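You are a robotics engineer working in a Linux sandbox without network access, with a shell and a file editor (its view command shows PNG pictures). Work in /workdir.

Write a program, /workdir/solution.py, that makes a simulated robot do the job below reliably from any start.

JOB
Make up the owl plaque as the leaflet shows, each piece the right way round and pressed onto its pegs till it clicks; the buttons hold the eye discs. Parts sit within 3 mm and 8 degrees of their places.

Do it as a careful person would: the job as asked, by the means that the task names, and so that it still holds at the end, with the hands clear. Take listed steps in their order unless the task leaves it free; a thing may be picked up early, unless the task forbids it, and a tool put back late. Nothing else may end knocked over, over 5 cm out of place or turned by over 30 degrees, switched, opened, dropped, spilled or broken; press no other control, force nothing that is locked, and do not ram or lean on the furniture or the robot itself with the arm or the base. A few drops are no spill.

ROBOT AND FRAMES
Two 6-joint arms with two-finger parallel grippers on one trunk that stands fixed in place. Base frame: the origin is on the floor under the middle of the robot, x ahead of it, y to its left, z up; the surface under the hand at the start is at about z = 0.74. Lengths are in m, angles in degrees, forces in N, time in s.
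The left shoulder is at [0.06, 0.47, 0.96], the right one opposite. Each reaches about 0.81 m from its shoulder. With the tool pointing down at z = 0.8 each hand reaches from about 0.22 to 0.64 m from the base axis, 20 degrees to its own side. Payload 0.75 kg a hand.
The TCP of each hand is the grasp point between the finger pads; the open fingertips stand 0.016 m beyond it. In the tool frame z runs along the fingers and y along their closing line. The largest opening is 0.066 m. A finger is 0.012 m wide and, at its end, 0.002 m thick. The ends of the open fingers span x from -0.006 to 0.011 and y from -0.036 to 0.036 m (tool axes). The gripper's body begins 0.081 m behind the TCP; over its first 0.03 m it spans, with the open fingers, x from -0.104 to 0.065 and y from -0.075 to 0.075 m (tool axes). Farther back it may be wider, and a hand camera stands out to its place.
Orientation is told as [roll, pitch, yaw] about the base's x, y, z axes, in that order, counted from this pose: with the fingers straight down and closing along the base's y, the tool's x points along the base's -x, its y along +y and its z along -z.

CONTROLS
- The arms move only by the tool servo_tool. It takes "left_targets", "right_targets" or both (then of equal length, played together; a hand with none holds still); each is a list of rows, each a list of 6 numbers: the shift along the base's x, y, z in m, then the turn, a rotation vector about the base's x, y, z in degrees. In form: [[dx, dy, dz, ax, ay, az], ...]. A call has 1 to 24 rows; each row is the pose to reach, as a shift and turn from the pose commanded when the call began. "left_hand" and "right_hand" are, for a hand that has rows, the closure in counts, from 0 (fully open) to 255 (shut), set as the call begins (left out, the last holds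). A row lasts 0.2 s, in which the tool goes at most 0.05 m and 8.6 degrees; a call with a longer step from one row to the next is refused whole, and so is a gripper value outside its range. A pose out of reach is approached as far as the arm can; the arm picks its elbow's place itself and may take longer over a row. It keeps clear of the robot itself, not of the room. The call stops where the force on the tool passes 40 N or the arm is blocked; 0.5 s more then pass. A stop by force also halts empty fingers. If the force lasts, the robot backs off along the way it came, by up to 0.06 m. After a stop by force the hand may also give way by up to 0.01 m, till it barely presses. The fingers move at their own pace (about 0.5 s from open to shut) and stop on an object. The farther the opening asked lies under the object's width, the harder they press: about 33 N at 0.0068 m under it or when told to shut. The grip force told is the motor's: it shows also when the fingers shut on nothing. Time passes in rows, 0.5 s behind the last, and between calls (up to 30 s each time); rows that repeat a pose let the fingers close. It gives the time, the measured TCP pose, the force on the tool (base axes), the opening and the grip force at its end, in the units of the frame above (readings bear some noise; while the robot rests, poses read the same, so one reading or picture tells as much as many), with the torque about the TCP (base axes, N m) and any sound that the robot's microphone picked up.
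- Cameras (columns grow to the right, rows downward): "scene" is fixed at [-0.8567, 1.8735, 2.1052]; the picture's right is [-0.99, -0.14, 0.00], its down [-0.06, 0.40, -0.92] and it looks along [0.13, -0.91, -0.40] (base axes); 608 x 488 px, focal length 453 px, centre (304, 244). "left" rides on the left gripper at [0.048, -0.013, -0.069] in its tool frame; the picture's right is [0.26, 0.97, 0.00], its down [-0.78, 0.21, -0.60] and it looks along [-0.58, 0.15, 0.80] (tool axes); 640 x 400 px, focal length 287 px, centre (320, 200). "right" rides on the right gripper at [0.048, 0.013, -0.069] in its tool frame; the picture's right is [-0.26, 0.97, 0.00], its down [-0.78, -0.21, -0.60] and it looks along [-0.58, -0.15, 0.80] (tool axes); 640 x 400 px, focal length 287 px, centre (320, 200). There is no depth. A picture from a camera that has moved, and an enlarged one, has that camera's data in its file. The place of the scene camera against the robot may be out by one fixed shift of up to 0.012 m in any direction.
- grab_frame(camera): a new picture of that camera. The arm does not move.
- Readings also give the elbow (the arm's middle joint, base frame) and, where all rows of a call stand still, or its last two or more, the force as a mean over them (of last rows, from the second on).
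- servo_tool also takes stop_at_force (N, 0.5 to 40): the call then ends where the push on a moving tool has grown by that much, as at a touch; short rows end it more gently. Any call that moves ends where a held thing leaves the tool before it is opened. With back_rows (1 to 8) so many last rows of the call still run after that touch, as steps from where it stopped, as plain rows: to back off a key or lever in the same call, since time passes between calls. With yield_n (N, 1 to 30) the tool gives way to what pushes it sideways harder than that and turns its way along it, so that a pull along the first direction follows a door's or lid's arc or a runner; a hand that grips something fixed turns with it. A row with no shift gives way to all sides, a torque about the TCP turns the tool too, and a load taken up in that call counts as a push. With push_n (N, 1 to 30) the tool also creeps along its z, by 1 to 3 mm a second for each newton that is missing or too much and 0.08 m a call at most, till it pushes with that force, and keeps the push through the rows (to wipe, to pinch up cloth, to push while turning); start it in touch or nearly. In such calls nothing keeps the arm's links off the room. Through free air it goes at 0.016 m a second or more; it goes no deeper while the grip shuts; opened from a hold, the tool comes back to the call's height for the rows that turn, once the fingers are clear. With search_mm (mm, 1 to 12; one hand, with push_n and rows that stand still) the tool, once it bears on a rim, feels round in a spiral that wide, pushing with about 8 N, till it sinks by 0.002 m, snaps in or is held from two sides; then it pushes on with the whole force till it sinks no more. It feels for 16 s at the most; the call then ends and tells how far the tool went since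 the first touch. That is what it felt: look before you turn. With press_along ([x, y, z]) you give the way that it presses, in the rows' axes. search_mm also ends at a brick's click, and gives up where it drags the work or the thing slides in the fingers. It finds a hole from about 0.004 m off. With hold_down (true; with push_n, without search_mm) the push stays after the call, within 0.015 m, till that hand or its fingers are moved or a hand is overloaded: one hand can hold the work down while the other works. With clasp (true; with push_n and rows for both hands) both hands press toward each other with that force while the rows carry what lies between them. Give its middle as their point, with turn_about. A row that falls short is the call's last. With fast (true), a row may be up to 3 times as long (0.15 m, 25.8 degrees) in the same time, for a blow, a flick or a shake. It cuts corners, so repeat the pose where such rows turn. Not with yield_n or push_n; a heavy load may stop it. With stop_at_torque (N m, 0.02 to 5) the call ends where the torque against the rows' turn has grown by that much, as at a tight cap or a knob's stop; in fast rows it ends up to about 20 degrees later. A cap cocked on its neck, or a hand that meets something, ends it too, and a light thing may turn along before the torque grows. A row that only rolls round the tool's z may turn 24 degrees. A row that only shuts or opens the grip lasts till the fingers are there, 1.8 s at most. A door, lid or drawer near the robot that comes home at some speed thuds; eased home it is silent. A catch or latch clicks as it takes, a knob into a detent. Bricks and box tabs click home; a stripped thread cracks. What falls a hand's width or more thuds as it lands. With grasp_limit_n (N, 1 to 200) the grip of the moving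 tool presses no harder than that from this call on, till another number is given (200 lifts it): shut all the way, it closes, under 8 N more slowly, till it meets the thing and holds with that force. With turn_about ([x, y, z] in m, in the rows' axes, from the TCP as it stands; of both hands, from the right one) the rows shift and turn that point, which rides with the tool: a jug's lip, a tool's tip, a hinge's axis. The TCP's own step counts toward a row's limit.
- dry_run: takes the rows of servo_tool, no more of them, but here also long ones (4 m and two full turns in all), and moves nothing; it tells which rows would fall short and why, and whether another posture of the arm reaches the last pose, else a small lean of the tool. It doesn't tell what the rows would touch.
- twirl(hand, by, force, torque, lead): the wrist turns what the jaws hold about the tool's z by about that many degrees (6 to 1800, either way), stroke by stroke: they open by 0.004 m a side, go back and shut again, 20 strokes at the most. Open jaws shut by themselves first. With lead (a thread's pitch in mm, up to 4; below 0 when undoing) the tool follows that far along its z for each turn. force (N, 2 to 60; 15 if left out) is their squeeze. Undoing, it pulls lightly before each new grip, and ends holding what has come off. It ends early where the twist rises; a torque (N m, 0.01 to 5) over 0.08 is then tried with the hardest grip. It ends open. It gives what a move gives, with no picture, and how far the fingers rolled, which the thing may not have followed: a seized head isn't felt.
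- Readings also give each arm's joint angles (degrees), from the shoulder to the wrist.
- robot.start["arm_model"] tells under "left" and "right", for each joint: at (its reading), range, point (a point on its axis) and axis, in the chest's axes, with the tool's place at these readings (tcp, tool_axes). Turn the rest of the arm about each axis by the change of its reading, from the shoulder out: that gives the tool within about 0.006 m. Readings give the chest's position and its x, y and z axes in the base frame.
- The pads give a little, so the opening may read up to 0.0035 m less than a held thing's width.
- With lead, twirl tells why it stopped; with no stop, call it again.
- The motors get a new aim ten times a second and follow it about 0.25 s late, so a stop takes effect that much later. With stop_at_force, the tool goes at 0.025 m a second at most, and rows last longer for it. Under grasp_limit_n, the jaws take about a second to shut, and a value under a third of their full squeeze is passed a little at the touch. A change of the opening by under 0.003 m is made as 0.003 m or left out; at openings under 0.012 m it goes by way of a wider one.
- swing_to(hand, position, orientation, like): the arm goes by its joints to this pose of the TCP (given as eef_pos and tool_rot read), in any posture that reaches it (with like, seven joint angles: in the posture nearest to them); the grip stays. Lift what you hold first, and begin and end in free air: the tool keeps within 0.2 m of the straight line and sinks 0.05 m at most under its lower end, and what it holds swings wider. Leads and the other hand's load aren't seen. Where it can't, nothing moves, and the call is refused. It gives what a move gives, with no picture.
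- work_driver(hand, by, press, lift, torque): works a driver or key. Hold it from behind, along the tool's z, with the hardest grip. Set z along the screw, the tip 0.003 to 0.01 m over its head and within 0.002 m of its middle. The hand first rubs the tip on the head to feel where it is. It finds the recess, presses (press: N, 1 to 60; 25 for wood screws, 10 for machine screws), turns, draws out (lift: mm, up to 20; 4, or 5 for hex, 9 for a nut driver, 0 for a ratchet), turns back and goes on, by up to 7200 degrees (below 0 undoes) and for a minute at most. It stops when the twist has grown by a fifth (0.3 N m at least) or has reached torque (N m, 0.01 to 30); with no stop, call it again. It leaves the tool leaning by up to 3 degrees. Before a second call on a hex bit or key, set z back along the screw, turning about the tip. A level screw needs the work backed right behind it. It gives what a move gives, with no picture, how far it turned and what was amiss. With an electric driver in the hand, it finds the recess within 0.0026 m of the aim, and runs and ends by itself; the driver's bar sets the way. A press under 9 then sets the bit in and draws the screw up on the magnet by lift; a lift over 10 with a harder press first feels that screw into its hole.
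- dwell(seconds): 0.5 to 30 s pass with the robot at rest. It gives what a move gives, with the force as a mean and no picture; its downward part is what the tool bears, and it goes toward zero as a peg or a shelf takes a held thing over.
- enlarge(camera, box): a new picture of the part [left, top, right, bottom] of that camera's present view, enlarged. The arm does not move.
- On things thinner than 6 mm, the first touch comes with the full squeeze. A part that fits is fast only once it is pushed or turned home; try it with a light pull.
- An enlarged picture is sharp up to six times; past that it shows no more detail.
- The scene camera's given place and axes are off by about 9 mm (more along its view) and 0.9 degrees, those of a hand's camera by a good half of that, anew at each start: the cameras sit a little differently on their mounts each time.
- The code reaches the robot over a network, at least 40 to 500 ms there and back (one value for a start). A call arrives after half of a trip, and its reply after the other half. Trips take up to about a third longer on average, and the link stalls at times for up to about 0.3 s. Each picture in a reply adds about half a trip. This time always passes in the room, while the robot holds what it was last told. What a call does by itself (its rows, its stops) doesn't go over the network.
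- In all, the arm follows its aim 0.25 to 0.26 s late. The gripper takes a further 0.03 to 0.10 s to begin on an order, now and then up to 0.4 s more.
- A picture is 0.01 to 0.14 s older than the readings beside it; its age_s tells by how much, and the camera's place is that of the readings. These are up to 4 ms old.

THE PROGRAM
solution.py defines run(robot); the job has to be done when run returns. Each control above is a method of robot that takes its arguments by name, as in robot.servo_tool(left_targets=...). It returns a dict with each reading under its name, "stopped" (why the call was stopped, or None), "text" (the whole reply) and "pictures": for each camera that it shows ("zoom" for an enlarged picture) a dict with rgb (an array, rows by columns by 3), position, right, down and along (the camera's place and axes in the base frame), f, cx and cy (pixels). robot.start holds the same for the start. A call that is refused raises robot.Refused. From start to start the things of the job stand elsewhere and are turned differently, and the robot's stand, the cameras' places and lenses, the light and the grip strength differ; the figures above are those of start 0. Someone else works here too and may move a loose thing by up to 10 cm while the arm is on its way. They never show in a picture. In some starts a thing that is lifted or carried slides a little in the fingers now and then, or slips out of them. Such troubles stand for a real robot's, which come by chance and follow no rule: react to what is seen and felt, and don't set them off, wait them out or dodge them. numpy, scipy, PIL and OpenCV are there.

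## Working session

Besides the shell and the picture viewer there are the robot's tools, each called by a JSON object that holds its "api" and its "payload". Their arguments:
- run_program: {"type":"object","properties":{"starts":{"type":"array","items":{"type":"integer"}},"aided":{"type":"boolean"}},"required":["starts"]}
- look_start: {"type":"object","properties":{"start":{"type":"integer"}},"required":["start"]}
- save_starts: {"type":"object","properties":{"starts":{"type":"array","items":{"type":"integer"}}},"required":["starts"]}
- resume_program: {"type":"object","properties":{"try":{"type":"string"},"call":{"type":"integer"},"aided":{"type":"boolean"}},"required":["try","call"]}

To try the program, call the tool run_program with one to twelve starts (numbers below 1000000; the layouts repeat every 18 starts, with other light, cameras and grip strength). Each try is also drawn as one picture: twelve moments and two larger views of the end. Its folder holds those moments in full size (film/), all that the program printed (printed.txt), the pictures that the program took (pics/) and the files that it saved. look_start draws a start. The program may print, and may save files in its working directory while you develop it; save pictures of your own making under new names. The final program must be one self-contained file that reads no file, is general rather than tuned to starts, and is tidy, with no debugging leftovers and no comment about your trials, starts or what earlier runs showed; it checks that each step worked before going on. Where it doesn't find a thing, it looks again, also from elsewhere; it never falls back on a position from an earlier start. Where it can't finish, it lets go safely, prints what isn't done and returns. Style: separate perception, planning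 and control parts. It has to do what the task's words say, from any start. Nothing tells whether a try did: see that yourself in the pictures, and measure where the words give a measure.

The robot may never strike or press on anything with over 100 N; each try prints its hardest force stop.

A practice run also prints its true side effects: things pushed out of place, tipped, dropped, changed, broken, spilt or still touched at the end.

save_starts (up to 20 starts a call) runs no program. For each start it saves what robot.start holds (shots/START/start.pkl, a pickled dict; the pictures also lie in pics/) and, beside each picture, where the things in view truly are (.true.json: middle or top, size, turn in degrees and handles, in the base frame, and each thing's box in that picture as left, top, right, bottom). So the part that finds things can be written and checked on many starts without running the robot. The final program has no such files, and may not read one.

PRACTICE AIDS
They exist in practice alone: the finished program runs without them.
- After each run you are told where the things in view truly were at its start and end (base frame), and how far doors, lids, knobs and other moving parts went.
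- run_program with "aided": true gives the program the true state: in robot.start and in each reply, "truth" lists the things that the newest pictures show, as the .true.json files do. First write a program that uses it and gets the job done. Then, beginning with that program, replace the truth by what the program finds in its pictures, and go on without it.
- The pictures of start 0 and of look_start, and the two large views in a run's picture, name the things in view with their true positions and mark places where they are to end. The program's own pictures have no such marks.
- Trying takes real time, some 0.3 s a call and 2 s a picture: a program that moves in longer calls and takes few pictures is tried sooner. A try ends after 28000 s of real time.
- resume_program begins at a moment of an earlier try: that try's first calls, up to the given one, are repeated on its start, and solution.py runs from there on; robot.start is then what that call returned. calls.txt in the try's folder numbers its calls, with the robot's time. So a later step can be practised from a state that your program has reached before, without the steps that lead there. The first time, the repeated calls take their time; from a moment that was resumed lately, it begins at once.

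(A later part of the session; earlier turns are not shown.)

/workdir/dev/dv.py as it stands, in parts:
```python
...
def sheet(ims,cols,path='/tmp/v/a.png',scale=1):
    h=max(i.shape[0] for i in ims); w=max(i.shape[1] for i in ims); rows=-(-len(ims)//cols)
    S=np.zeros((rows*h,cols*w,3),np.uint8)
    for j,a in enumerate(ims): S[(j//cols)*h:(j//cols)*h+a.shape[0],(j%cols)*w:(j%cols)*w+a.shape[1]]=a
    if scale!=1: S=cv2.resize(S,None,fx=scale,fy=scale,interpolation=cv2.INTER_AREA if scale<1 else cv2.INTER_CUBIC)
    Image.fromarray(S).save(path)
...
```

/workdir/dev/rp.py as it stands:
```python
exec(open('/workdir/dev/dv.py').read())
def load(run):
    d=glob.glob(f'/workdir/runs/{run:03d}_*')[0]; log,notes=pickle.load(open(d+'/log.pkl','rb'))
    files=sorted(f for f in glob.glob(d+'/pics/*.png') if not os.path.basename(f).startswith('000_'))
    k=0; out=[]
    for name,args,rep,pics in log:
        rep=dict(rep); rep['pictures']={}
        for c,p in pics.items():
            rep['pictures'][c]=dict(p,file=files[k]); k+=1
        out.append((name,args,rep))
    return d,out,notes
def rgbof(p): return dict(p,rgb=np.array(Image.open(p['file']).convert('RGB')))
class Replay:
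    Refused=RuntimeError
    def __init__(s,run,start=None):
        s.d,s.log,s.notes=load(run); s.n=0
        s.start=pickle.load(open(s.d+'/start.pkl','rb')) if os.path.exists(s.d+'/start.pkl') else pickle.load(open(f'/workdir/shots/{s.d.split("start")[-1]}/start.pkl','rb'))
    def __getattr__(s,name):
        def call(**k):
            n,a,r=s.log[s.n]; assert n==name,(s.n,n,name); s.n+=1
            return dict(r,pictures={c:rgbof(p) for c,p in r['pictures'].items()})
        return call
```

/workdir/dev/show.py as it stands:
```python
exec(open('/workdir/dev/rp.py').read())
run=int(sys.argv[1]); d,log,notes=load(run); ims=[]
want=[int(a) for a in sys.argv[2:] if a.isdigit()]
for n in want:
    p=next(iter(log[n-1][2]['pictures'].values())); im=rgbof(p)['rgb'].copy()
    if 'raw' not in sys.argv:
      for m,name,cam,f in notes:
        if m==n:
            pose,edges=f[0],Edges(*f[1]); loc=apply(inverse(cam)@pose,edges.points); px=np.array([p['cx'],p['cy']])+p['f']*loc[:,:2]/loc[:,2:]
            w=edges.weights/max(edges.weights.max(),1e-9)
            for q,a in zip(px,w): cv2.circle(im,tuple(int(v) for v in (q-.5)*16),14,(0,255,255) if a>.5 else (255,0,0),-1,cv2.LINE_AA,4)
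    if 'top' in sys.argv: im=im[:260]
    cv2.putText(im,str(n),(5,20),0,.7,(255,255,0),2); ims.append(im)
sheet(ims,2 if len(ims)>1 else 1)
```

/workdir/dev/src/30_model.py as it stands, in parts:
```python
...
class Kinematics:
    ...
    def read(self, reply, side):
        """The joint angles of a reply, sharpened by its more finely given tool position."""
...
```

View /workdir/runs/021_start3/film.png

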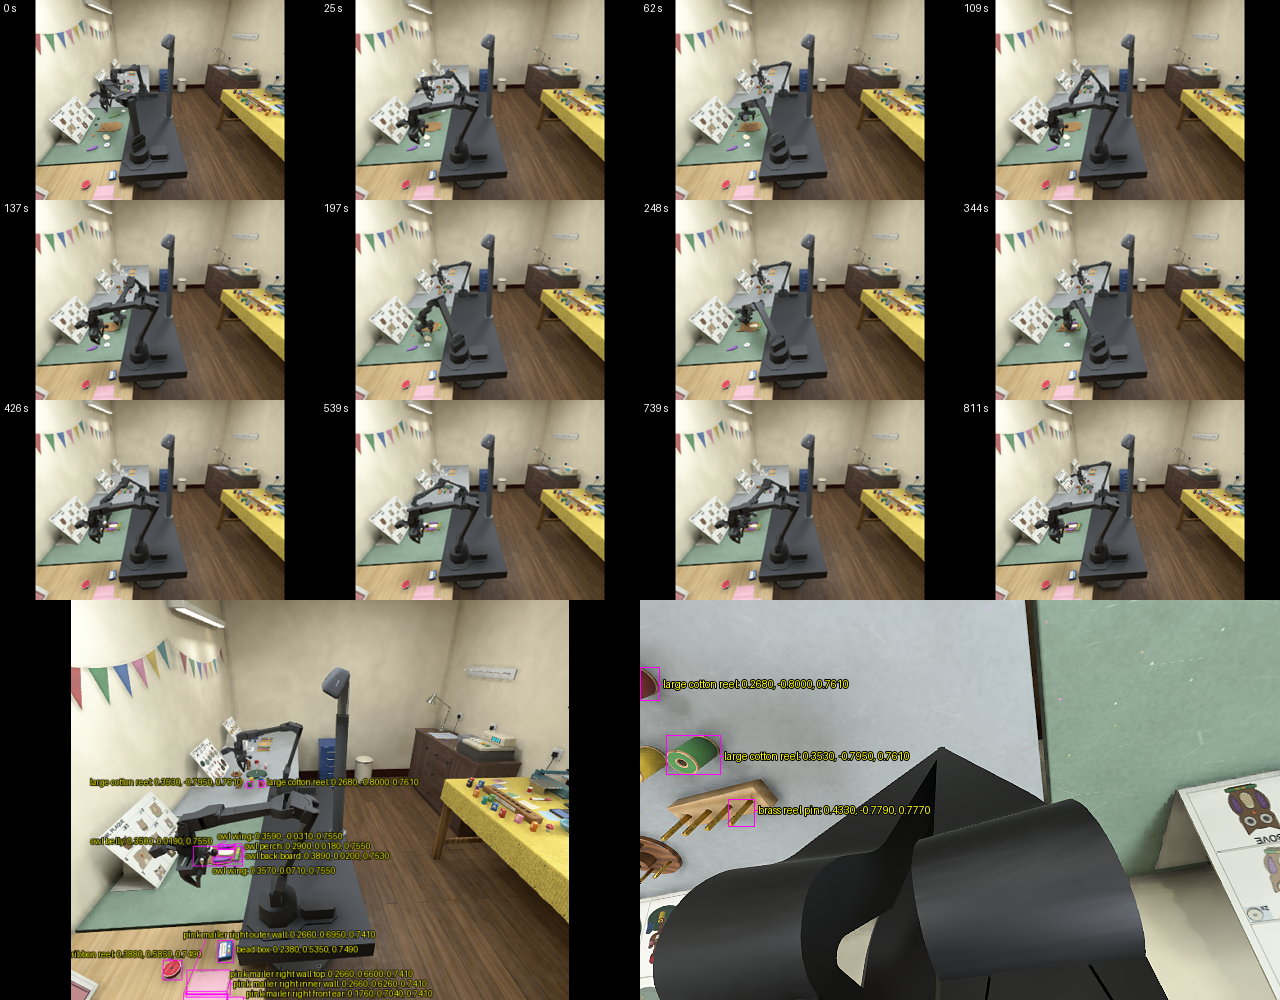

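```bash
cd /workdir; grep -v -E "steer left|go left" runs/021_start3/printed.txt | cut -c1-200 | head -330
```

```text
[4] board False (0.0000 0.0000 0.7400 yaw 0.0 tilt 0.0)  tipz 238.8
[6] board False (0.0000 0.0000 0.7400 yaw 0.0 tilt 0.0)  tipz 220.0
[8] board True (0.3810 0.0132 0.7400 yaw 5.1 tilt 0.0) seen 0.95 agr 0.97 tipz 261.6
[11] board False (0.3810 0.0132 0.7400 yaw 5.1 tilt 0.0)  tipz 237.8
[13] board False (0.3810 0.0132 0.7400 yaw 5.1 tilt 0.0)  tipz 221.2
[15] board True (0.3674 0.0064 0.7400 yaw -0.5 tilt 0.0) seen 0.74 agr 0.99 tipz 268.4
[17] board True (0.3691 0.0082 0.7400 yaw -1.2 tilt 0.0) seen 0.65 agr 0.99 tipz 141.4
[20] board True (0.3699 0.0090 0.7400 yaw -1.4 tilt 0.0) seen 0.54 agr 0.97 tipz 83.0
[23] board True (0.3711 0.0100 0.7400 yaw -1.3 tilt 0.0) seen 0.61 agr 0.98 tipz 102.3
[25] board True (0.3711 0.0101 0.7400 yaw -1.5 tilt 0.0) seen 0.55 agr 0.98 tipz 59.7
[30] board True (0.3713 0.0100 0.7400 yaw -1.5 tilt 0.0) seen 0.69 agr 0.99 tipz 133.7
[33] board True (0.3724 0.0093 0.7400 yaw -1.6 tilt 0.0) seen 0.57 agr 0.96 tipz 80.5
[36] board True (0.3729 0.0088 0.7400 yaw -1.6 tilt 0.0) seen 0.61 agr 0.98 tipz 99.5
[38] board True (0.3718 0.0090 0.7400 yaw -1.2 tilt 0.0) seen 0.56 agr 0.98 tipz 61.3
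[38] stock [('beak', '(0.5049 0.1316 0.7400 yaw -88.1 tilt 0.0)'), ('eye disc', '(0.3490 0.2555 0.7400 yaw -0.0 tilt 0.0)'), ('wing', '(0.4966 -0.3088 0.7400 yaw 117.3 tilt 0.0)'), ('eye disc', '(0.28
[38] === MOVE perch right tilt 0 rock 0.0 cost 0.00  clock None
[42] grip 0.03 -> 0.0299 0.1
[43] piece perch (0.3713 -0.1816 0.7400 yaw -151.6 tilt 0.0) seen 0.91 agr 0.72 tipz 44.6
[45] piece perch (0.3713 -0.1816 0.7400 yaw -151.6 tilt 0.0) seen 0.89 agr 0.68 tipz 16.1
[49] piece perch (0.3714 -0.1814 0.7400 yaw -151.6 tilt 0.0) seen 0.89 agr 0.70 tipz 1.3
[50] grip 0 -> 0.015 33.3
[53] held True [ 1.08  0.02 -0.01  0.4  -0.7   0.16] 
[53] board True (0.3717 0.0089 0.7400 yaw -1.2 tilt 0.0) seen 0.21 agr 0.89 tipz 45.4
[55] held True [ 1.08 -0.01 -0.02  0.34 -0.69  0.17] 
[55] board True (0.3715 0.0088 0.7400 yaw -1.3 tilt 0.0) seen 0.13 agr 0.92 tipz 27.3
[62] sink to 6.0 off [-0.99 -1.24 -5.99 -0.32  0.35 -0.07] F [-1.5 -5.   8. ]
[64] held True [ 1.15 -0.1  -0.05 -0.61 -2.34  0.33] 
[64] board True (0.3719 0.0089 0.7400 yaw -1.5 tilt 0.0) seen 0.13 agr 0.75 tipz 21.0
[72] sink to 6.5 off [-0.57 -1.5  -6.54 -0.43  0.18 -0.2 ] F [-2.7 -4.7  5.9]
[74] held True [ 1.2  -0.08 -0.   -0.38 -2.48  0.27] 
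[74] board True (0.3722 0.0090 0.7400 yaw -1.9 tilt 0.0) seen 0.13 agr 0.78 tipz 22.1
[81] sink to 1.4 off [ 1.02 -0.08 -1.4  -0.09 -0.14  0.06] F [-3.1 -7.9  3. ]
[82] grip 0.024 -> 0.0241 0.1
[84] board True (0.3718 0.0094 0.7400 yaw -1.9 tilt 0.0) seen 0.31 agr 0.63 tipz 50.1
[84] seated perch True
[85] grip 0 -> 0.0 25.9
[90] sink to 2.4 off [-0.54 -0.98 -2.36 -0.3   0.09  0.08] F [1.2 3.2 8.3]
[91] bear 10 moved [-0.09 -0.02 -0.12 -0.03 -0.06 -0.02] F [-1.9 -3.3 13.7]
[92] bear 13 moved [-0.09  0.07 -0.31 -0.02 -0.07 -0.01] F [-2.3 -6.9 17.7]
[93] bear 16 moved [-0.09  0.17 -0.39 -0.09 -0.03 -0.01] F [-2.7 -6.6 20.4]
[94] bear 19 moved [-0.1   0.28 -0.45 -0.25  0.05 -0.  ] F [-4.7 -9.  21.6]
  [95] servo_tool stopped=None ['heard: snap']
[95] bear 22 moved [-0.23  0.21 -1.42 -0.29  0.2   0.  ] F [-1.7 -6.1 24.2]
[96] bear 0 moved [ 0.09  0.36 -1.05 -0.22  0.03 -0.01] F [-3.2 -7.8  5.2]
[97] === MOVE belly left tilt 0 rock 0.0 cost 0.04  clock 151.6
[101] grip 0.061 -> 0.0609 0.1
[102] piece belly (0.3776 0.1604 0.7400 yaw -51.6 tilt 0.0) seen 1.00 agr 0.96 tipz 42.2
[104] piece belly (0.3771 0.1606 0.7400 yaw -51.6 tilt 0.0) seen 1.00 agr 0.90 tipz 17.4
[106] piece belly (0.3766 0.1610 0.7400 yaw -51.6 tilt 0.0) seen 1.00 agr 0.88 tipz 2.1
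[107] grip 0 -> 0.0456 32.8
  [108] servo_tool stopped=stopped in row 5 (left hand): the held thing left the tool; the commanded pose is now the measured one ['stopped in row 5 (left hand): the held thing left the tool; the comm
Trying again: the left arm was stopped: stopped in row 5 (left hand): the held thing left the tool; the commanded pose is now the measured one.
[111] grip 0.066 -> 0.0656 0.0
[113] board True (0.3708 0.0114 0.7400 yaw -2.4 tilt 0.0) seen 0.61 agr 0.99 tipz 143.1
[116] board False (0.3708 0.0114 0.7400 yaw -2.4 tilt 0.0)  tipz 85.5
[119] board True (0.3706 0.0112 0.7400 yaw -2.3 tilt 0.0) seen 0.50 agr 0.98 tipz 98.4
[121] board True (0.3705 0.0110 0.7400 yaw -2.3 tilt 0.0) seen 0.21 agr 0.97 tipz 63.9
[121] stock [('beak', '(0.5049 0.1316 0.7400 yaw -88.1 tilt 0.0)'), ('eye disc', '(0.3490 0.2555 0.7400 yaw -0.0 tilt 0.0)'), ('wing', '(0.4966 -0.3088 0.7400 yaw 117.3 tilt 0.0)'), ('eye disc', '(0.2
[121] === MOVE belly left tilt 0 rock 0.0 cost 0.03  clock None
[123] grip 0.061 -> 0.0605 0.0
[124] piece belly (0.3578 0.1814 0.7400 yaw -51.4 tilt 0.0) seen 1.00 agr 0.96 tipz 48.5
[126] piece belly (0.3574 0.1815 0.7400 yaw -51.3 tilt 0.0) seen 1.00 agr 0.90 tipz 15.8
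[129] piece belly (0.3570 0.1819 0.7400 yaw -51.2 tilt 0.0) seen 1.00 agr 0.88 tipz 2.1
[130] grip 0 -> 0.0452 33.5
[133] held True [ 0.56 -0.14 -0.22  0.75 -0.15 -0.48] 
[133] board True (0.3709 0.0106 0.7400 yaw -2.0 tilt 0.0) seen 0.45 agr 0.99 tipz 47.3
[135] held True [ 0.53 -0.1  -0.21  0.64 -0.29 -0.47] 
[135] board True (0.3710 0.0105 0.7400 yaw -2.0 tilt 0.0) seen 0.43 agr 0.98 tipz 26.2
[141] sink to 1.7 off [ 0.16 -0.55 -1.74 -0.2  -0.2  -0.01] F [-3.2  4.8  5.1]
[142] grip 0.0542 -> 0.0541 0.2
[144] board True (0.3713 0.0111 0.7400 yaw -2.1 tilt 0.0) seen 0.53 agr 0.94 tipz 48.8
[144] seated belly True
[145] grip 0 -> 0.0 24.0
[151] sink to 2.7 off [-0.11 -0.54 -2.74 -0.2  -0.06 -0.22] F [-3.8  6.3  6.5]
[152] bear 10 moved [ 0.11 -0.1  -0.21 -0.1   0.13  0.02] F [-3.6  5.7 12. ]
[153] bear 13 moved [ 0.21 -0.1  -0.31 -0.12  0.11  0.02] F [-3.8  4.  15.5]
[154] bear 16 moved [ 0.32 -0.21 -0.42  0.13  0.21  0.01] F [-4.8  6.9 19. ]
  [155] servo_tool stopped=None ['heard: snap']
[155] bear 19 moved [ 0.3  -0.09 -1.12  0.08  0.18  0.01] F [ 1.5 -3.3 21.8]
[156] bear 0 moved [ 0.22  0.   -1.02  0.07  0.24 -0.02] F [ 3.2 -6.3  5.2]
[157] === MOVE beak left tilt -8 rock 0.0 cost 0.59  clock 230.4
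[159] grip 0.0332 -> 0.033 0.1
[160] piece beak (0.5041 0.1309 0.7400 yaw -88.4 tilt 0.0) seen 1.00 agr 0.92 tipz 51.6
[162] piece beak (0.5039 0.1308 0.7400 yaw -88.4 tilt 0.0) seen 1.00 agr 0.93 tipz 17.8
[165] piece beak (0.5042 0.1301 0.7400 yaw -88.2 tilt 0.0) seen 1.00 agr 0.88 tipz 3.8
[166] grip 0 -> 0.018 32.7
[169] held True [-0.35 -0.1  -0.1   0.14  0.18 -0.42] 
[169] board True (0.3719 0.0109 0.7400 yaw -2.0 tilt 0.0) seen 0.36 agr 0.96 tipz 51.4
[171] held True [-0.46 -0.13 -0.16 -0.    0.26 -0.2 ] 
[171] board True (0.3719 0.0107 0.7400 yaw -2.1 tilt 0.0) seen 0.30 agr 0.95 tipz 28.7
[176] sink to 7.4 off [-0.5   0.53 -7.41  0.07 -0.04 -0.06] F [0.  0.5 6.8]
[178] held True [-0.46 -0.1  -0.16  0.11  0.21 -0.96] 
[178] board True (0.3711 0.0121 0.7400 yaw -1.8 tilt 0.0) seen 0.31 agr 0.94 tipz 22.9
[184] sink to 2.3 off [-0.85  0.09 -2.3   0.22  0.26 -0.09] F [ 1.8 -3.3  5.5]
[185] grip 0.027 -> 0.0272 0.1
[187] board True (0.3722 0.0120 0.7400 yaw -1.6 tilt 0.0) seen 0.35 agr 0.92 tipz 49.2
[187] seated beak True
[188] grip 0 -> 0.0 24.7
[194] sink to 3.1 off [-1.12  0.74 -3.14  0.13  0.21  0.06] F [-1.3  1.4  7. ]
[195] bear 10 moved [-0.01  0.11 -0.31  0.05  0.05  0.01] F [-0.5 -0.5 11. ]
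  [196] servo_tool stopped=None ['heard: snap']
[196] bear 13 moved [-0.3   0.12 -1.42  0.21  0.06 -0.02] F [-5.1  6.6 15.8]
[197] bear 0 moved [ 0.1  -0.4  -1.32 -0.01  0.   -0.15] F [ 4.9 -7.3  5.6]
[198] === MOVE wing right tilt 0 rock 0.0 cost 0.07  clock 272.0
[202] grip 0.0412 -> 0.0408 0.1
[203] piece wing (0.4955 -0.3079 0.7400 yaw 117.0 tilt 0.0) seen 0.95 agr 0.89 tipz 41.8
[205] piece wing (0.4954 -0.3080 0.7400 yaw 117.1 tilt 0.0) seen 0.93 agr 0.89 tipz 17.3
[207] piece wing (0.4955 -0.3081 0.7400 yaw 117.1 tilt 0.0) seen 0.94 agr 0.93 tipz 2.3
[208] grip 0 -> 0.0262 33.1
[211] held True [-0.26  0.   -0.07 -1.43 -0.14 -0.34] 
[211] board True (0.3719 0.0114 0.7400 yaw -1.5 tilt 0.0) seen 0.20 agr 0.93 tipz 48.0
[213] held True [-0.28 -0.01 -0.06 -1.57 -0.19 -0.28] 
[213] board True (0.3717 0.0114 0.7400 yaw -1.5 tilt 0.0) seen 0.21 agr 0.98 tipz 27.0
[219] sink to 0.8 off [-0.83  0.44 -0.76 -0.04  0.08 -0.06] F [-2.9 -4.7  4.1]
[220] grip 0.0352 -> 0.035 0.0
[222] board True (0.3723 0.0115 0.7400 yaw -1.4 tilt 0.0) seen 0.42 agr 0.84 tipz 48.2
[222] seated wing True
[223] grip 0 -> 0.0 24.8
[230] sink to 2.9 off [-0.84  0.28 -2.93  0.18 -0.01  0.15] F [-4.4 -7.8  7.4]
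[231] bear 10 moved [ 0.1   0.35 -0.58 -0.14 -0.01 -0.  ] F [-5.3 -7.9 13.8]
  [232] servo_tool stopped=None ['heard: snap']
[232] bear 13 moved [-0.11  0.31 -1.52 -0.26  0.2   0.1 ] F [-5.6 -9.  17.5]
[233] bear 0 moved [ 0.4   0.79 -0.72 -0.25  0.16  0.12] F [ -4.7 -10.    1.1]
[234] === MOVE wing left tilt 0 rock 0.0 cost 0.10  clock 315.9
[239] grip 0.0412 -> 0.0408 0.0
[240] piece wing (0.4580 0.2817 0.7400 yaw -153.1 tilt 0.0) seen 0.95 agr 0.93 tipz 43.7
[242] piece wing (0.4580 0.2822 0.7400 yaw -153.0 tilt 0.0) seen 0.95 agr 0.91 tipz 16.1
[245] piece wing (0.4582 0.2821 0.7400 yaw -153.0 tilt 0.0) seen 0.97 agr 0.88 tipz 1.3
[246] grip 0 -> 0.0262 32.7
[250] held True [ 1.2   0.12 -0.17  0.37  0.35 -0.26] 
[250] board True (0.3736 0.0119 0.7400 yaw -1.4 tilt 0.0) seen 0.12 agr 0.98 tipz 49.7
[252] held True [ 1.17  0.15 -0.15  0.52  0.29 -0.26] 
[252] board True (0.3734 0.0126 0.7400 yaw -1.7 tilt 0.0) seen 0.18 agr 1.00 tipz 25.9
[261] sink to 1.6 off [-0.31  2.08 -1.55  0.45  0.19  0.03] F [ 0.1 -1.   3.5]
[262] grip 0.0352 -> 0.035 0.0
[264] board True (0.3740 0.0111 0.7400 yaw -1.8 tilt 0.0) seen 0.38 agr 0.84 tipz 50.0
[264] seated wing True
[265] grip 0 -> 0.0 24.8
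[270] sink to 2.4 off [-1.07  1.48 -2.44  0.34  0.32  0.11] F [-3.2  3.6  6.9]
[271] bear 10 moved [ 0.29 -0.39 -0.39 -0.    0.06  0.07] F [-3.2  4.6 14. ]
  [272] servo_tool stopped=None ['heard: snap']
[272] bear 13 moved [ 0.3  -0.4  -0.81 -0.01  0.05 -0.03] F [ 0.6  2.  15.6]
[273] bear 0 moved [ 0.87 -0.89 -0.9  -0.15 -0.08 -0.03] F [ 1.2 -2.1  2.6]
[274] === MOVE eye disc left tilt 8 rock 0.0 cost 0.30  clock 363.3
[276] grip 0.0596 -> 0.0592 0.0
[277] piece eye disc (0.3477 0.2551 0.7400 yaw -39.4 tilt 0.0) seen 1.00 agr 0.99 tipz 54.8
[279] piece eye disc (0.3474 0.2550 0.7400 yaw -38.9 tilt 0.0) seen 1.00 agr 0.99 tipz 17.8
[281] piece eye disc (0.3473 0.2551 0.7400 yaw -40.1 tilt 0.0) seen 1.00 agr 0.93 tipz 2.5
[282] grip 0 -> 0.0442 32.6
[286] held True [ 0.79 -0.01 -0.25 -0.04  0.28  0.  ] 
[286] board True (0.3731 0.0115 0.7400 yaw -1.6 tilt 0.0) seen 0.39 agr 0.94 tipz 45.9
[288] held True [ 0.79 -0.02 -0.26 -0.03  0.15  0.  ] 
[288] board True (0.3732 0.0113 0.7400 yaw -1.7 tilt 0.0) seen 0.40 agr 0.96 tipz 34.8
[299] sink to 1.2 off [-0.61  0.09 -1.23 -0.02 -0.08  0.18] F [ 1.1 -0.1  1.9]
[300] grip 0.0532 -> 0.053 0.1
[302] board True (0.3730 0.0115 0.7400 yaw -1.5 tilt 0.0) seen 0.47 agr 0.95 tipz 48.9
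[302] seated eye disc True
[302] === MOVE eye disc right tilt 8 rock 0.0 cost 0.49  clock None
[306] grip 0.0596 -> 0.0588 0.1
[307] piece eye disc (0.2836 -0.2746 0.7400 yaw 38.3 tilt 0.0) seen 1.00 agr 0.98 tipz 47.4
[310] piece eye disc (0.2844 -0.2741 0.7400 yaw 32.9 tilt 0.0) seen 1.00 agr 0.95 tipz 17.6
[312] piece eye disc (0.2840 -0.2744 0.7400 yaw 34.6 tilt 0.0) seen 1.00 agr 0.95 tipz 4.2
[313] grip 0 -> 0.0445 33.0
[317] held True [-1.32  0.21  0.49 -0.55 -1.66  0.  ] 
[317] board True (0.3728 0.0111 0.7400 yaw -1.4 tilt 0.0) seen 0.11 agr 0.87 tipz 47.1
[319] held True [-1.33  0.21  0.47 -0.55 -1.64  0.  ] 
[319] board True (0.3726 0.0110 0.7400 yaw -1.5 tilt 0.0) seen 0.11 agr 0.98 tipz 34.8
[324] sink to 16.8 off [ -1.76  -0.22 -16.76  -0.45   0.42  -0.13] F [-1.5 -1.5  2. ]
[326] held True [-1.33  0.21  0.46 -0.53 -1.63  0.  ] 
[326] board True (0.3724 0.0108 0.7400 yaw -1.5 tilt 0.0) seen 0.11 agr 0.99 tipz 32.1
[329] sink to 22.3 off [ -1.91  -0.6  -22.28  -0.43   0.3    0.05] F [-0.9  0.5  0.9]
[331] held True [-1.34  0.2   0.47 -0.55 -1.59  0.  ] 
[331] board True (0.3724 0.0111 0.7400 yaw -1.5 tilt 0.0) seen 0.11 agr 0.99 tipz 34.5
[345] sink to 1.8 off [-0.84  1.23 -1.85  0.01  0.09  0.  ] F [-2.4 -3.7  2.7]
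[346] grip 0.0535 -> 0.0534 0.1
[348] board True (0.3725 0.0110 0.7400 yaw -1.5 tilt 0.0) seen 0.22 agr 0.96 tipz 46.4
[348] seated eye disc True
[348] === MOVE eye button right tilt 8 rock 0.0 cost 0.70  clock None
[352] grip 0.04 -> 0.0405 0.1
[353] piece eye button (0.5331 -0.1425 0.7400 yaw -172.6 tilt 0.0) seen 1.00 agr 0.62 tipz 52.6
[356] piece eye button (0.5332 -0.1414 0.7400 yaw 176.2 tilt 0.0) seen 1.00 agr 0.66 tipz 21.6
[360] piece eye button None  tipz 3.5
[361] === MOVE eye button right tilt 24 rock 0.0 cost 2.10  clock 467.4
[363] grip 0.04 -> 0.0405 0.1
[364] piece eye button (0.5286 -0.0382 0.7400 yaw -167.3 tilt 0.0) seen 1.00 agr 0.98 tipz 55.8
[369] piece eye button (0.5282 -0.0384 0.7400 yaw -164.1 tilt 0.0) seen 1.00 agr 0.83 tipz 16.9
[372] piece eye button None  tipz 5.8
[374] grip 0.066 -> 0.066 0.0
[378] board True (0.3726 0.0109 0.7400 yaw -1.5 tilt 0.0) seen 0.18 agr 0.96 tipz 81.4
[380] board True (0.3728 0.0109 0.7400 yaw -1.5 tilt 0.0) seen 0.10 agr 0.93 tipz 62.1
[380] stock [('eye button', '(0.5282 -0.0382 0.7400 yaw 0.0 tilt 0.0)'), ('eye button', '(0.5340 -0.1433 0.7400 yaw -0.0 tilt 0.0)')] leaflet (0.5880 0.0120 0.7400 yaw -0.5 tilt 0.0)
[380] === MOVE eye button right tilt 8 rock 0.0 cost 0.68  clock None
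[383] grip 0.04 -> 0.0401 0.0
[384] piece eye button (0.5326 -0.1425 0.7400 yaw -169.8 tilt 0.0) seen 1.00 agr 0.77 tipz 50.0
[387] piece eye button (0.5333 -0.1411 0.7400 yaw -177.1 tilt 0.0) seen 1.00 agr 0.68 tipz 20.0
[389] piece eye button (0.5267 -0.0302 0.7400 yaw 4.8 tilt 0.0) seen 0.38 agr 0.95 tipz 4.2
[390] === MOVE eye button right tilt 24 rock 0.0 cost 5.18  clock 518.0
[394] grip 0.04 -> 0.0401 0.1
[395] piece eye button (0.5283 -0.0386 0.7400 yaw -102.8 tilt 0.0) seen 0.58 agr 0.93 tipz 53.4
[397] piece eye button (0.5282 -0.0386 0.7400 yaw -102.3 tilt 0.0) seen 0.60 agr 0.91 tipz 19.2
[400] piece eye button (0.5280 -0.0387 0.7400 yaw -102.1 tilt 0.0) seen 0.60 agr 0.87 tipz 4.6
[401] grip 0 -> 0.0245 33.3
[406] held True [ 0.47  0.1   1.76 -0.15 -3.01  0.  ] slid
[406] board True (0.3726 0.0108 0.7400 yaw -1.5 tilt 0.0) seen 0.32 agr 0.96 tipz 52.7
[408] held True [ 0.46  0.11  1.76 -0.26 -3.05 -0.  ] 
[408] board True (0.3726 0.0108 0.7400 yaw -1.5 tilt 0.0) seen 0.31 agr 0.96 tipz 40.1
[413] sink to 8.0 off [-2.15 -1.33 -7.96 -0.44  0.44 -0.15] F [-0.2 -0.4  7.1]
[415] held True [ 0.47  0.11  1.76 -0.24 -3.05 -0.  ] 
[415] board True (0.3729 0.0113 0.7400 yaw -1.0 tilt 0.0) seen 0.31 agr 0.97 tipz 32.4
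[420] sink to 8.3 off [-1.27 -0.41 -8.29 -0.25  0.38 -0.09] F [ -6.5 -10.9   5. ]
[422] held True [ 0.48  0.11  1.77 -0.25 -3.05 -0.  ] 
[422] board True (0.3730 0.0111 0.7400 yaw -1.1 tilt 0.0) seen 0.31 agr 0.96 tipz 33.1
[427] sink to 7.7 off [-0.64 -1.11 -7.69 -0.28  0.32  0.17] F [-1.   0.4  3.5]
[429] held True [ 0.47  0.11  1.77 -0.24 -3.05 -0.  ] 
[429] board True (0.3730 0.0113 0.7400 yaw -1.1 tilt 0.0) seen 0.30 agr 0.95 tipz 33.6
[434] sink to 8.1 off [-1.02 -0.07 -8.08  0.17  0.3  -0.11] F [-4.5 -8.1  8.3]
[436] held True [ 0.47  0.1   1.76 -0.26 -3.06 -0.  ] 
[436] board True (0.3733 0.0113 0.7400 yaw -1.0 tilt 0.0) seen 0.31 agr 0.94 tipz 31.7
[445] sink to 2.5 off [-0.32  1.3  -2.46  0.24 -0.18  0.12] F [-3.2 -4.7  5.4]
[446] grip 0.0335 -> 0.0337 0.1
[448] board True (0.3729 0.0118 0.7400 yaw -0.8 tilt 0.0) seen 0.30 agr 0.97 tipz 48.3
[448] seated eye button True
[449] grip 0 -> 0.0 25.5
[454] sink to 4.6 off [-1.39 -1.62 -4.63 -0.31  0.3   0.33] F [-1.9 -2.9  6.4]
  [455] servo_tool stopped=None ['heard: snap']
[455] bear 10 moved [-0.07 -0.07 -1.74 -0.34  0.16  0.02] F [-5. -9. 13.]
[456] bear 0 moved [ 0.42  0.97 -0.96 -0.24  0.2   0.01] F [ -6.  -10.    1.6]
[457] === MOVE eye button right tilt 24 rock 0.0 cost 2.32  clock 600.2
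[459] grip 0.04 -> 0.0401 0.0
[460] piece eye button None  tipz 55.6
[462] grip 0.066 -> 0.066 0.0
[466] board True (0.3737 0.0125 0.7400 yaw -0.6 tilt 0.0) seen 0.21 agr 0.96 tipz 80.7
[469] board True (0.3742 0.0124 0.7400 yaw -0.5 tilt 0.0) seen 0.16 agr 0.95 tipz 59.1
[469] stock [] leaflet (0.5880 0.0120 0.7400 yaw -0.5 tilt 0.0)
[469] fallen [('eye button', '(0.5345 -0.1445 0.7404 yaw -0.9 tilt 23.5)')]
[469] === MOVE eye button right tilt 24 rock 0.0 cost 4.15  clock None
[472] grip 0.04 -> 0.0401 0.2
[473] piece eye button None  tipz 54.1
[475] grip 0.066 -> 0.066 0.0
[478] board True (0.3744 0.0124 0.7400 yaw -0.5 tilt 0.0) seen 0.25 agr 0.99 tipz 143.4
[481] board False (0.3744 0.0124 0.7400 yaw -0.5 tilt 0.0)  tipz 80.9
[484] board True (0.3744 0.0124 0.7400 yaw -0.5 tilt 0.0) seen 0.34 agr 0.99 tipz 102.9
[486] board False (0.3744 0.0124 0.7400 yaw -0.5 tilt 0.0)  tipz 60.7
[486] stock [('eye button', '(0.5347 -0.1419 0.7400 yaw 0.0 tilt 0.0)')] leaflet (0.5880 0.0120 0.7400 yaw -0.5 tilt 0.0)
[486] === MOVE eye button right tilt 24 rock 0.0 cost 1.80  clock None
[489] grip 0.04 -> 0.0401 0.2
[490] piece eye button (0.5335 -0.1428 0.7400 yaw 167.4 tilt 0.0) seen 1.00 agr 0.85 tipz 53.2
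[492] piece eye button (0.5338 -0.1426 0.7400 yaw 168.1 tilt 0.0) seen 1.00 agr 0.77 tipz 21.1
[495] piece eye button (0.5338 -0.1424 0.7400 yaw 168.2 tilt 0.0) seen 1.00 agr 0.78 tipz 5.0
[496] grip 0 -> 0.0248 33.6
[499] held True [-0.68 -0.26  0.14 -0.06 -0.1   0.  ] 
[499] board True (0.3745 0.0124 0.7400 yaw -0.5 tilt 0.0) seen 0.26 agr 0.95 tipz 51.5
[501] held True [-0.68 -0.24  0.12 -0.08 -0.12  0.  ] 
[501] board True (0.3745 0.0125 0.7400 yaw -0.5 tilt 0.0) seen 0.26 agr 0.97 tipz 40.2
[508] sink to 7.1 off [-0.75 -1.15 -7.11 -0.47  0.09 -0.1 ] F [0.9 1.5 2. ]
[510] held True [-0.68 -0.27  0.12 -0.06 -0.13  0.  ] 
[510] board True (0.3741 0.0120 0.7400 yaw -0.6 tilt 0.0) seen 0.24 agr 0.96 tipz 30.3
[514] sink to 7.1 off [-1.02  0.29 -7.13 -0.35  0.33 -0.  ] F [ 0.4 -1.2  1.9]
[516] held True [-0.67 -0.25  0.13 -0.08 -0.12  0.  ] 
[516] board True (0.3740 0.0122 0.7400 yaw -0.6 tilt 0.0) seen 0.25 agr 0.97 tipz 34.4
[524] sink to 6.5 off [-1.53 -0.64 -6.54 -0.33  0.27 -0.13] F [1.1 0.8 3.8]
[526] held True [-0.69 -0.29  0.1  -0.06 -0.13  0.  ] 
[526] board True (0.3738 0.0119 0.7400 yaw -0.6 tilt 0.0) seen 0.25 agr 0.97 tipz 33.0
[531] sink to 6.7 off [-1.88 -1.25 -6.72 -0.36  0.24 -0.13] F [0.7 1.3 3.6]
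[533] held True [-0.67 -0.24  0.13 -0.08 -0.12  0.  ] 
[533] board True (0.3743 0.0124 0.7400 yaw -0.6 tilt 0.0) seen 0.25 agr 0.97 tipz 34.7
[538] sink to 11.2 off [  0.62  -2.37 -11.23  -0.64  -0.09  -0.33] F [0.7 0.8 2.6]
[540] held True [-0.68 -0.26  0.12 -0.06 -0.13  0.  ] 
[540] board True (0.3743 0.0125 0.7400 yaw -0.6 tilt 0.0) seen 0.25 agr 0.97 tipz 35.7
[548] sink to 6.8 off [-1.2  -1.36 -6.76 -0.57  0.    0.23] F [-0.1 -0.2  4.7]
[550] held True [-0.68 -0.28  0.11 -0.06 -0.12  0.  ] 
[550] board True (0.3747 0.0128 0.7400 yaw -0.4 tilt 0.0) seen 0.25 agr 0.97 tipz 34.9
[552] sink to 11.0 off [ -0.83  -1.4  -11.03  -0.37   0.3    0.07] F [0.7 2.8 2. ]
[554] held True [-0.67 -0.25  0.13 -0.08 -0.12  0.  ] 
[554] board True (0.3749 0.0132 0.7400 yaw -0.4 tilt 0.0) seen 0.25 agr 0.97 tipz 34.9
[559] sink to 6.8 off [-0.83 -0.66 -6.78 -0.25  0.09 -0.05] F [-4.4 -6.8  6.8]
[561] held True [-0.67 -0.26  0.12 -0.08 -0.12  0.  ] 
[561] board True (0.3752 0.0133 0.7400 yaw -0.4 tilt 0.0) seen 0.25 agr 0.97 tipz 33.4
[565] sink to 8.0 off [-0.59 -1.13 -8.05 -0.49  0.14  0.13] F [-5.4 -7.7  2.8]
[567] held True [-0.67 -0.31  0.13 -0.03 -0.11  0.  ] 
[567] board True (0.3751 0.0132 0.7400 yaw -0.4 tilt 0.0) seen 0.24 agr 0.96 tipz 31.8
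[572] sink to 11.5 off [ -0.7    0.17 -11.49   0.03   0.     0.34] F [-4.6 -7.6  2.8]
[574] held True [-0.69 -0.27  0.11 -0.07 -0.13  0.  ] 
[574] board True (0.3751 0.0135 0.7400 yaw -0.4 tilt 0.0) seen 0.25 agr 0.97 tipz 37.8
[582] sink to 6.6 off [-1.85 -1.92 -6.6  -0.39  0.22 -0.02] F [-4.7 -6.7  6.3]
Trying again: the eye button does not go onto its pegs.
[587] held True [-0.69 -0.28  0.1   0.02 -0.1   0.  ] 
[587] board True (0.3749 0.0141 0.7400 yaw 0.2 tilt 0.0) seen 0.40 agr 0.96 tipz 60.2
[591] sink to 1.2 off [-0.23  0.3  -1.21 -0.18  0.1   0.23] F [-5.1 -6.   5.4]
[592] grip 0.0335 -> 0.0337 0.0
[593] === MOVE eye button right tilt 24 rock 0.0 cost 1.79  clock 754.1
[596] grip 0.04 -> 0.0394 0.0
[597] piece eye button (0.4407 -0.0997 0.7400 yaw -55.5 tilt 0.0) seen 1.00 agr 1.00 tipz 51.7
[599] piece eye button (0.4408 -0.0992 0.7400 yaw -45.6 tilt 0.0) seen 1.00 agr 0.85 tipz 19.8
[602] piece eye button (0.4409 -0.0991 0.7400 yaw -46.6 tilt 0.0) seen 1.00 agr 0.85 tipz 5.0
[603] grip 0 -> 0.0252 32.8
[608] held True [ 1.17  0.09  2.3  -0.26 -3.14  0.  ] slid
[608] board True (0.3760 0.0144 0.7400 yaw 0.1 tilt 0.0) seen 0.26 agr 0.96 tipz 56.1
[610] held True [ 1.2   0.1   2.36 -0.49 -3.19 -0.01] 
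[610] board True (0.3761 0.0145 0.7400 yaw 0.1 tilt 0.0) seen 0.25 agr 0.97 tipz 36.7
[614] sink to 7.8 off [-0.65 -0.7  -7.76 -0.41  0.08  0.17] F [ -6.5 -10.8   6.5]
[616] held True [ 1.2   0.09  2.37 -0.46 -3.18 -0.  ] 
[616] board True (0.3763 0.0145 0.7400 yaw 0.1 tilt 0.0) seen 0.24 agr 0.96 tipz 31.7
[622] sink to 2.4 off [-0.55  0.13 -2.37 -0.01  0.1   0.04] F [1.2 2.  4. ]
[623] grip 0.0342 -> 0.034 0.0
[625] board True (0.3766 0.0148 0.7400 yaw 0.3 tilt 0.0) seen 0.26 agr 0.95 tipz 46.7
[625] seated eye button True
[626] grip 0 -> 0.0 25.3
[632] sink to 3.9 off [-0.37 -0.75 -3.87 -0.11  0.03  0.01] F [-3.5 -4.9  4.9]
  [633] servo_tool stopped=None ['heard: snap']
[633] bear 10 moved [ 0.2   0.53 -1.62 -0.06 -0.15  0.13] F [-6.3 -8.3 11.8]
[634] bear 0 moved [ 0.45  0.56 -1.19 -0.11 -0.02  0.16] F [1.7 1.5 4.2]
The owl plaque is made up.
```

```bash
cd /workdir; python dev/show.py 21 353 356 360 372 389 460
```

```text
(no output)
```

View /tmp/v/a.png

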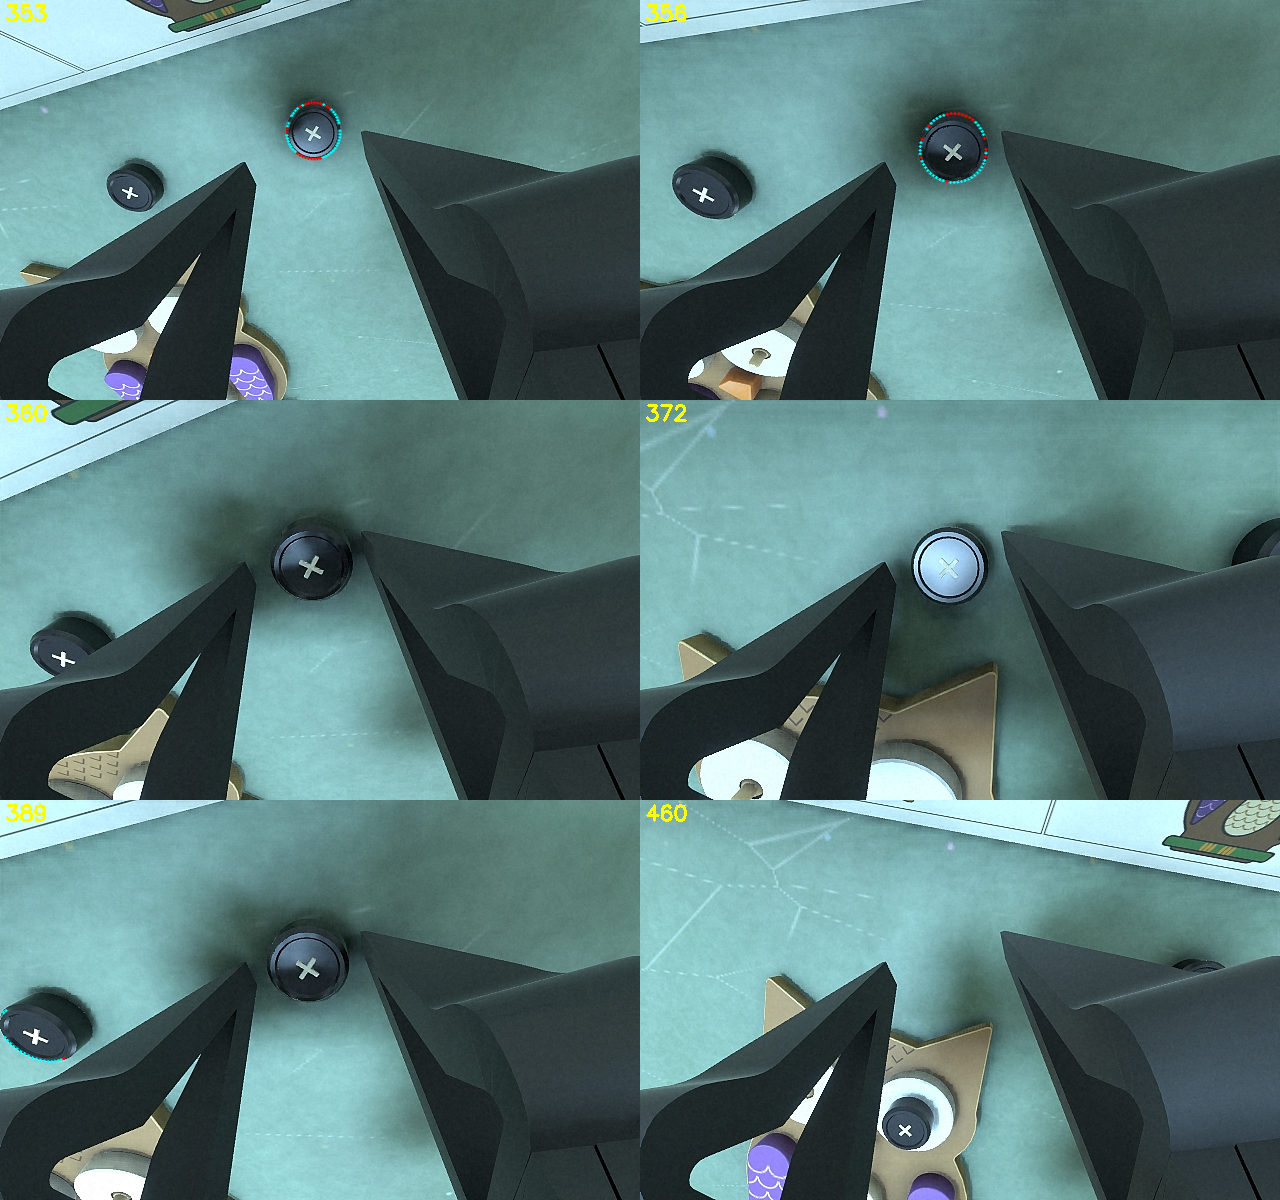

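```bash
cd /workdir; cat > /tmp/z1.py <<'E'
exec(open('/workdir/dev/rp.py').read())
d,log,notes=load(21); ims=[]
for n in [360,372,400,495,406,436,501,533,608,616,625,448]:
    p=next(iter(log[n-1][2]['pictures'].values())); im=rgbof(p)['rgb']
    c=im[100:228,245:373]; c=(255*(c/255.)**.7).astype(np.uint8); c=cv2.resize(c,None,fx=2.5,fy=2.5,interpolation=cv2.INTER_CUBIC); cv2.putText(c,str(n),(5,20),0,.7,(255,255,0),2); ims.append(c)
sheet(ims,4)
E
python /tmp/z1.py
```

```text
(no output)
```

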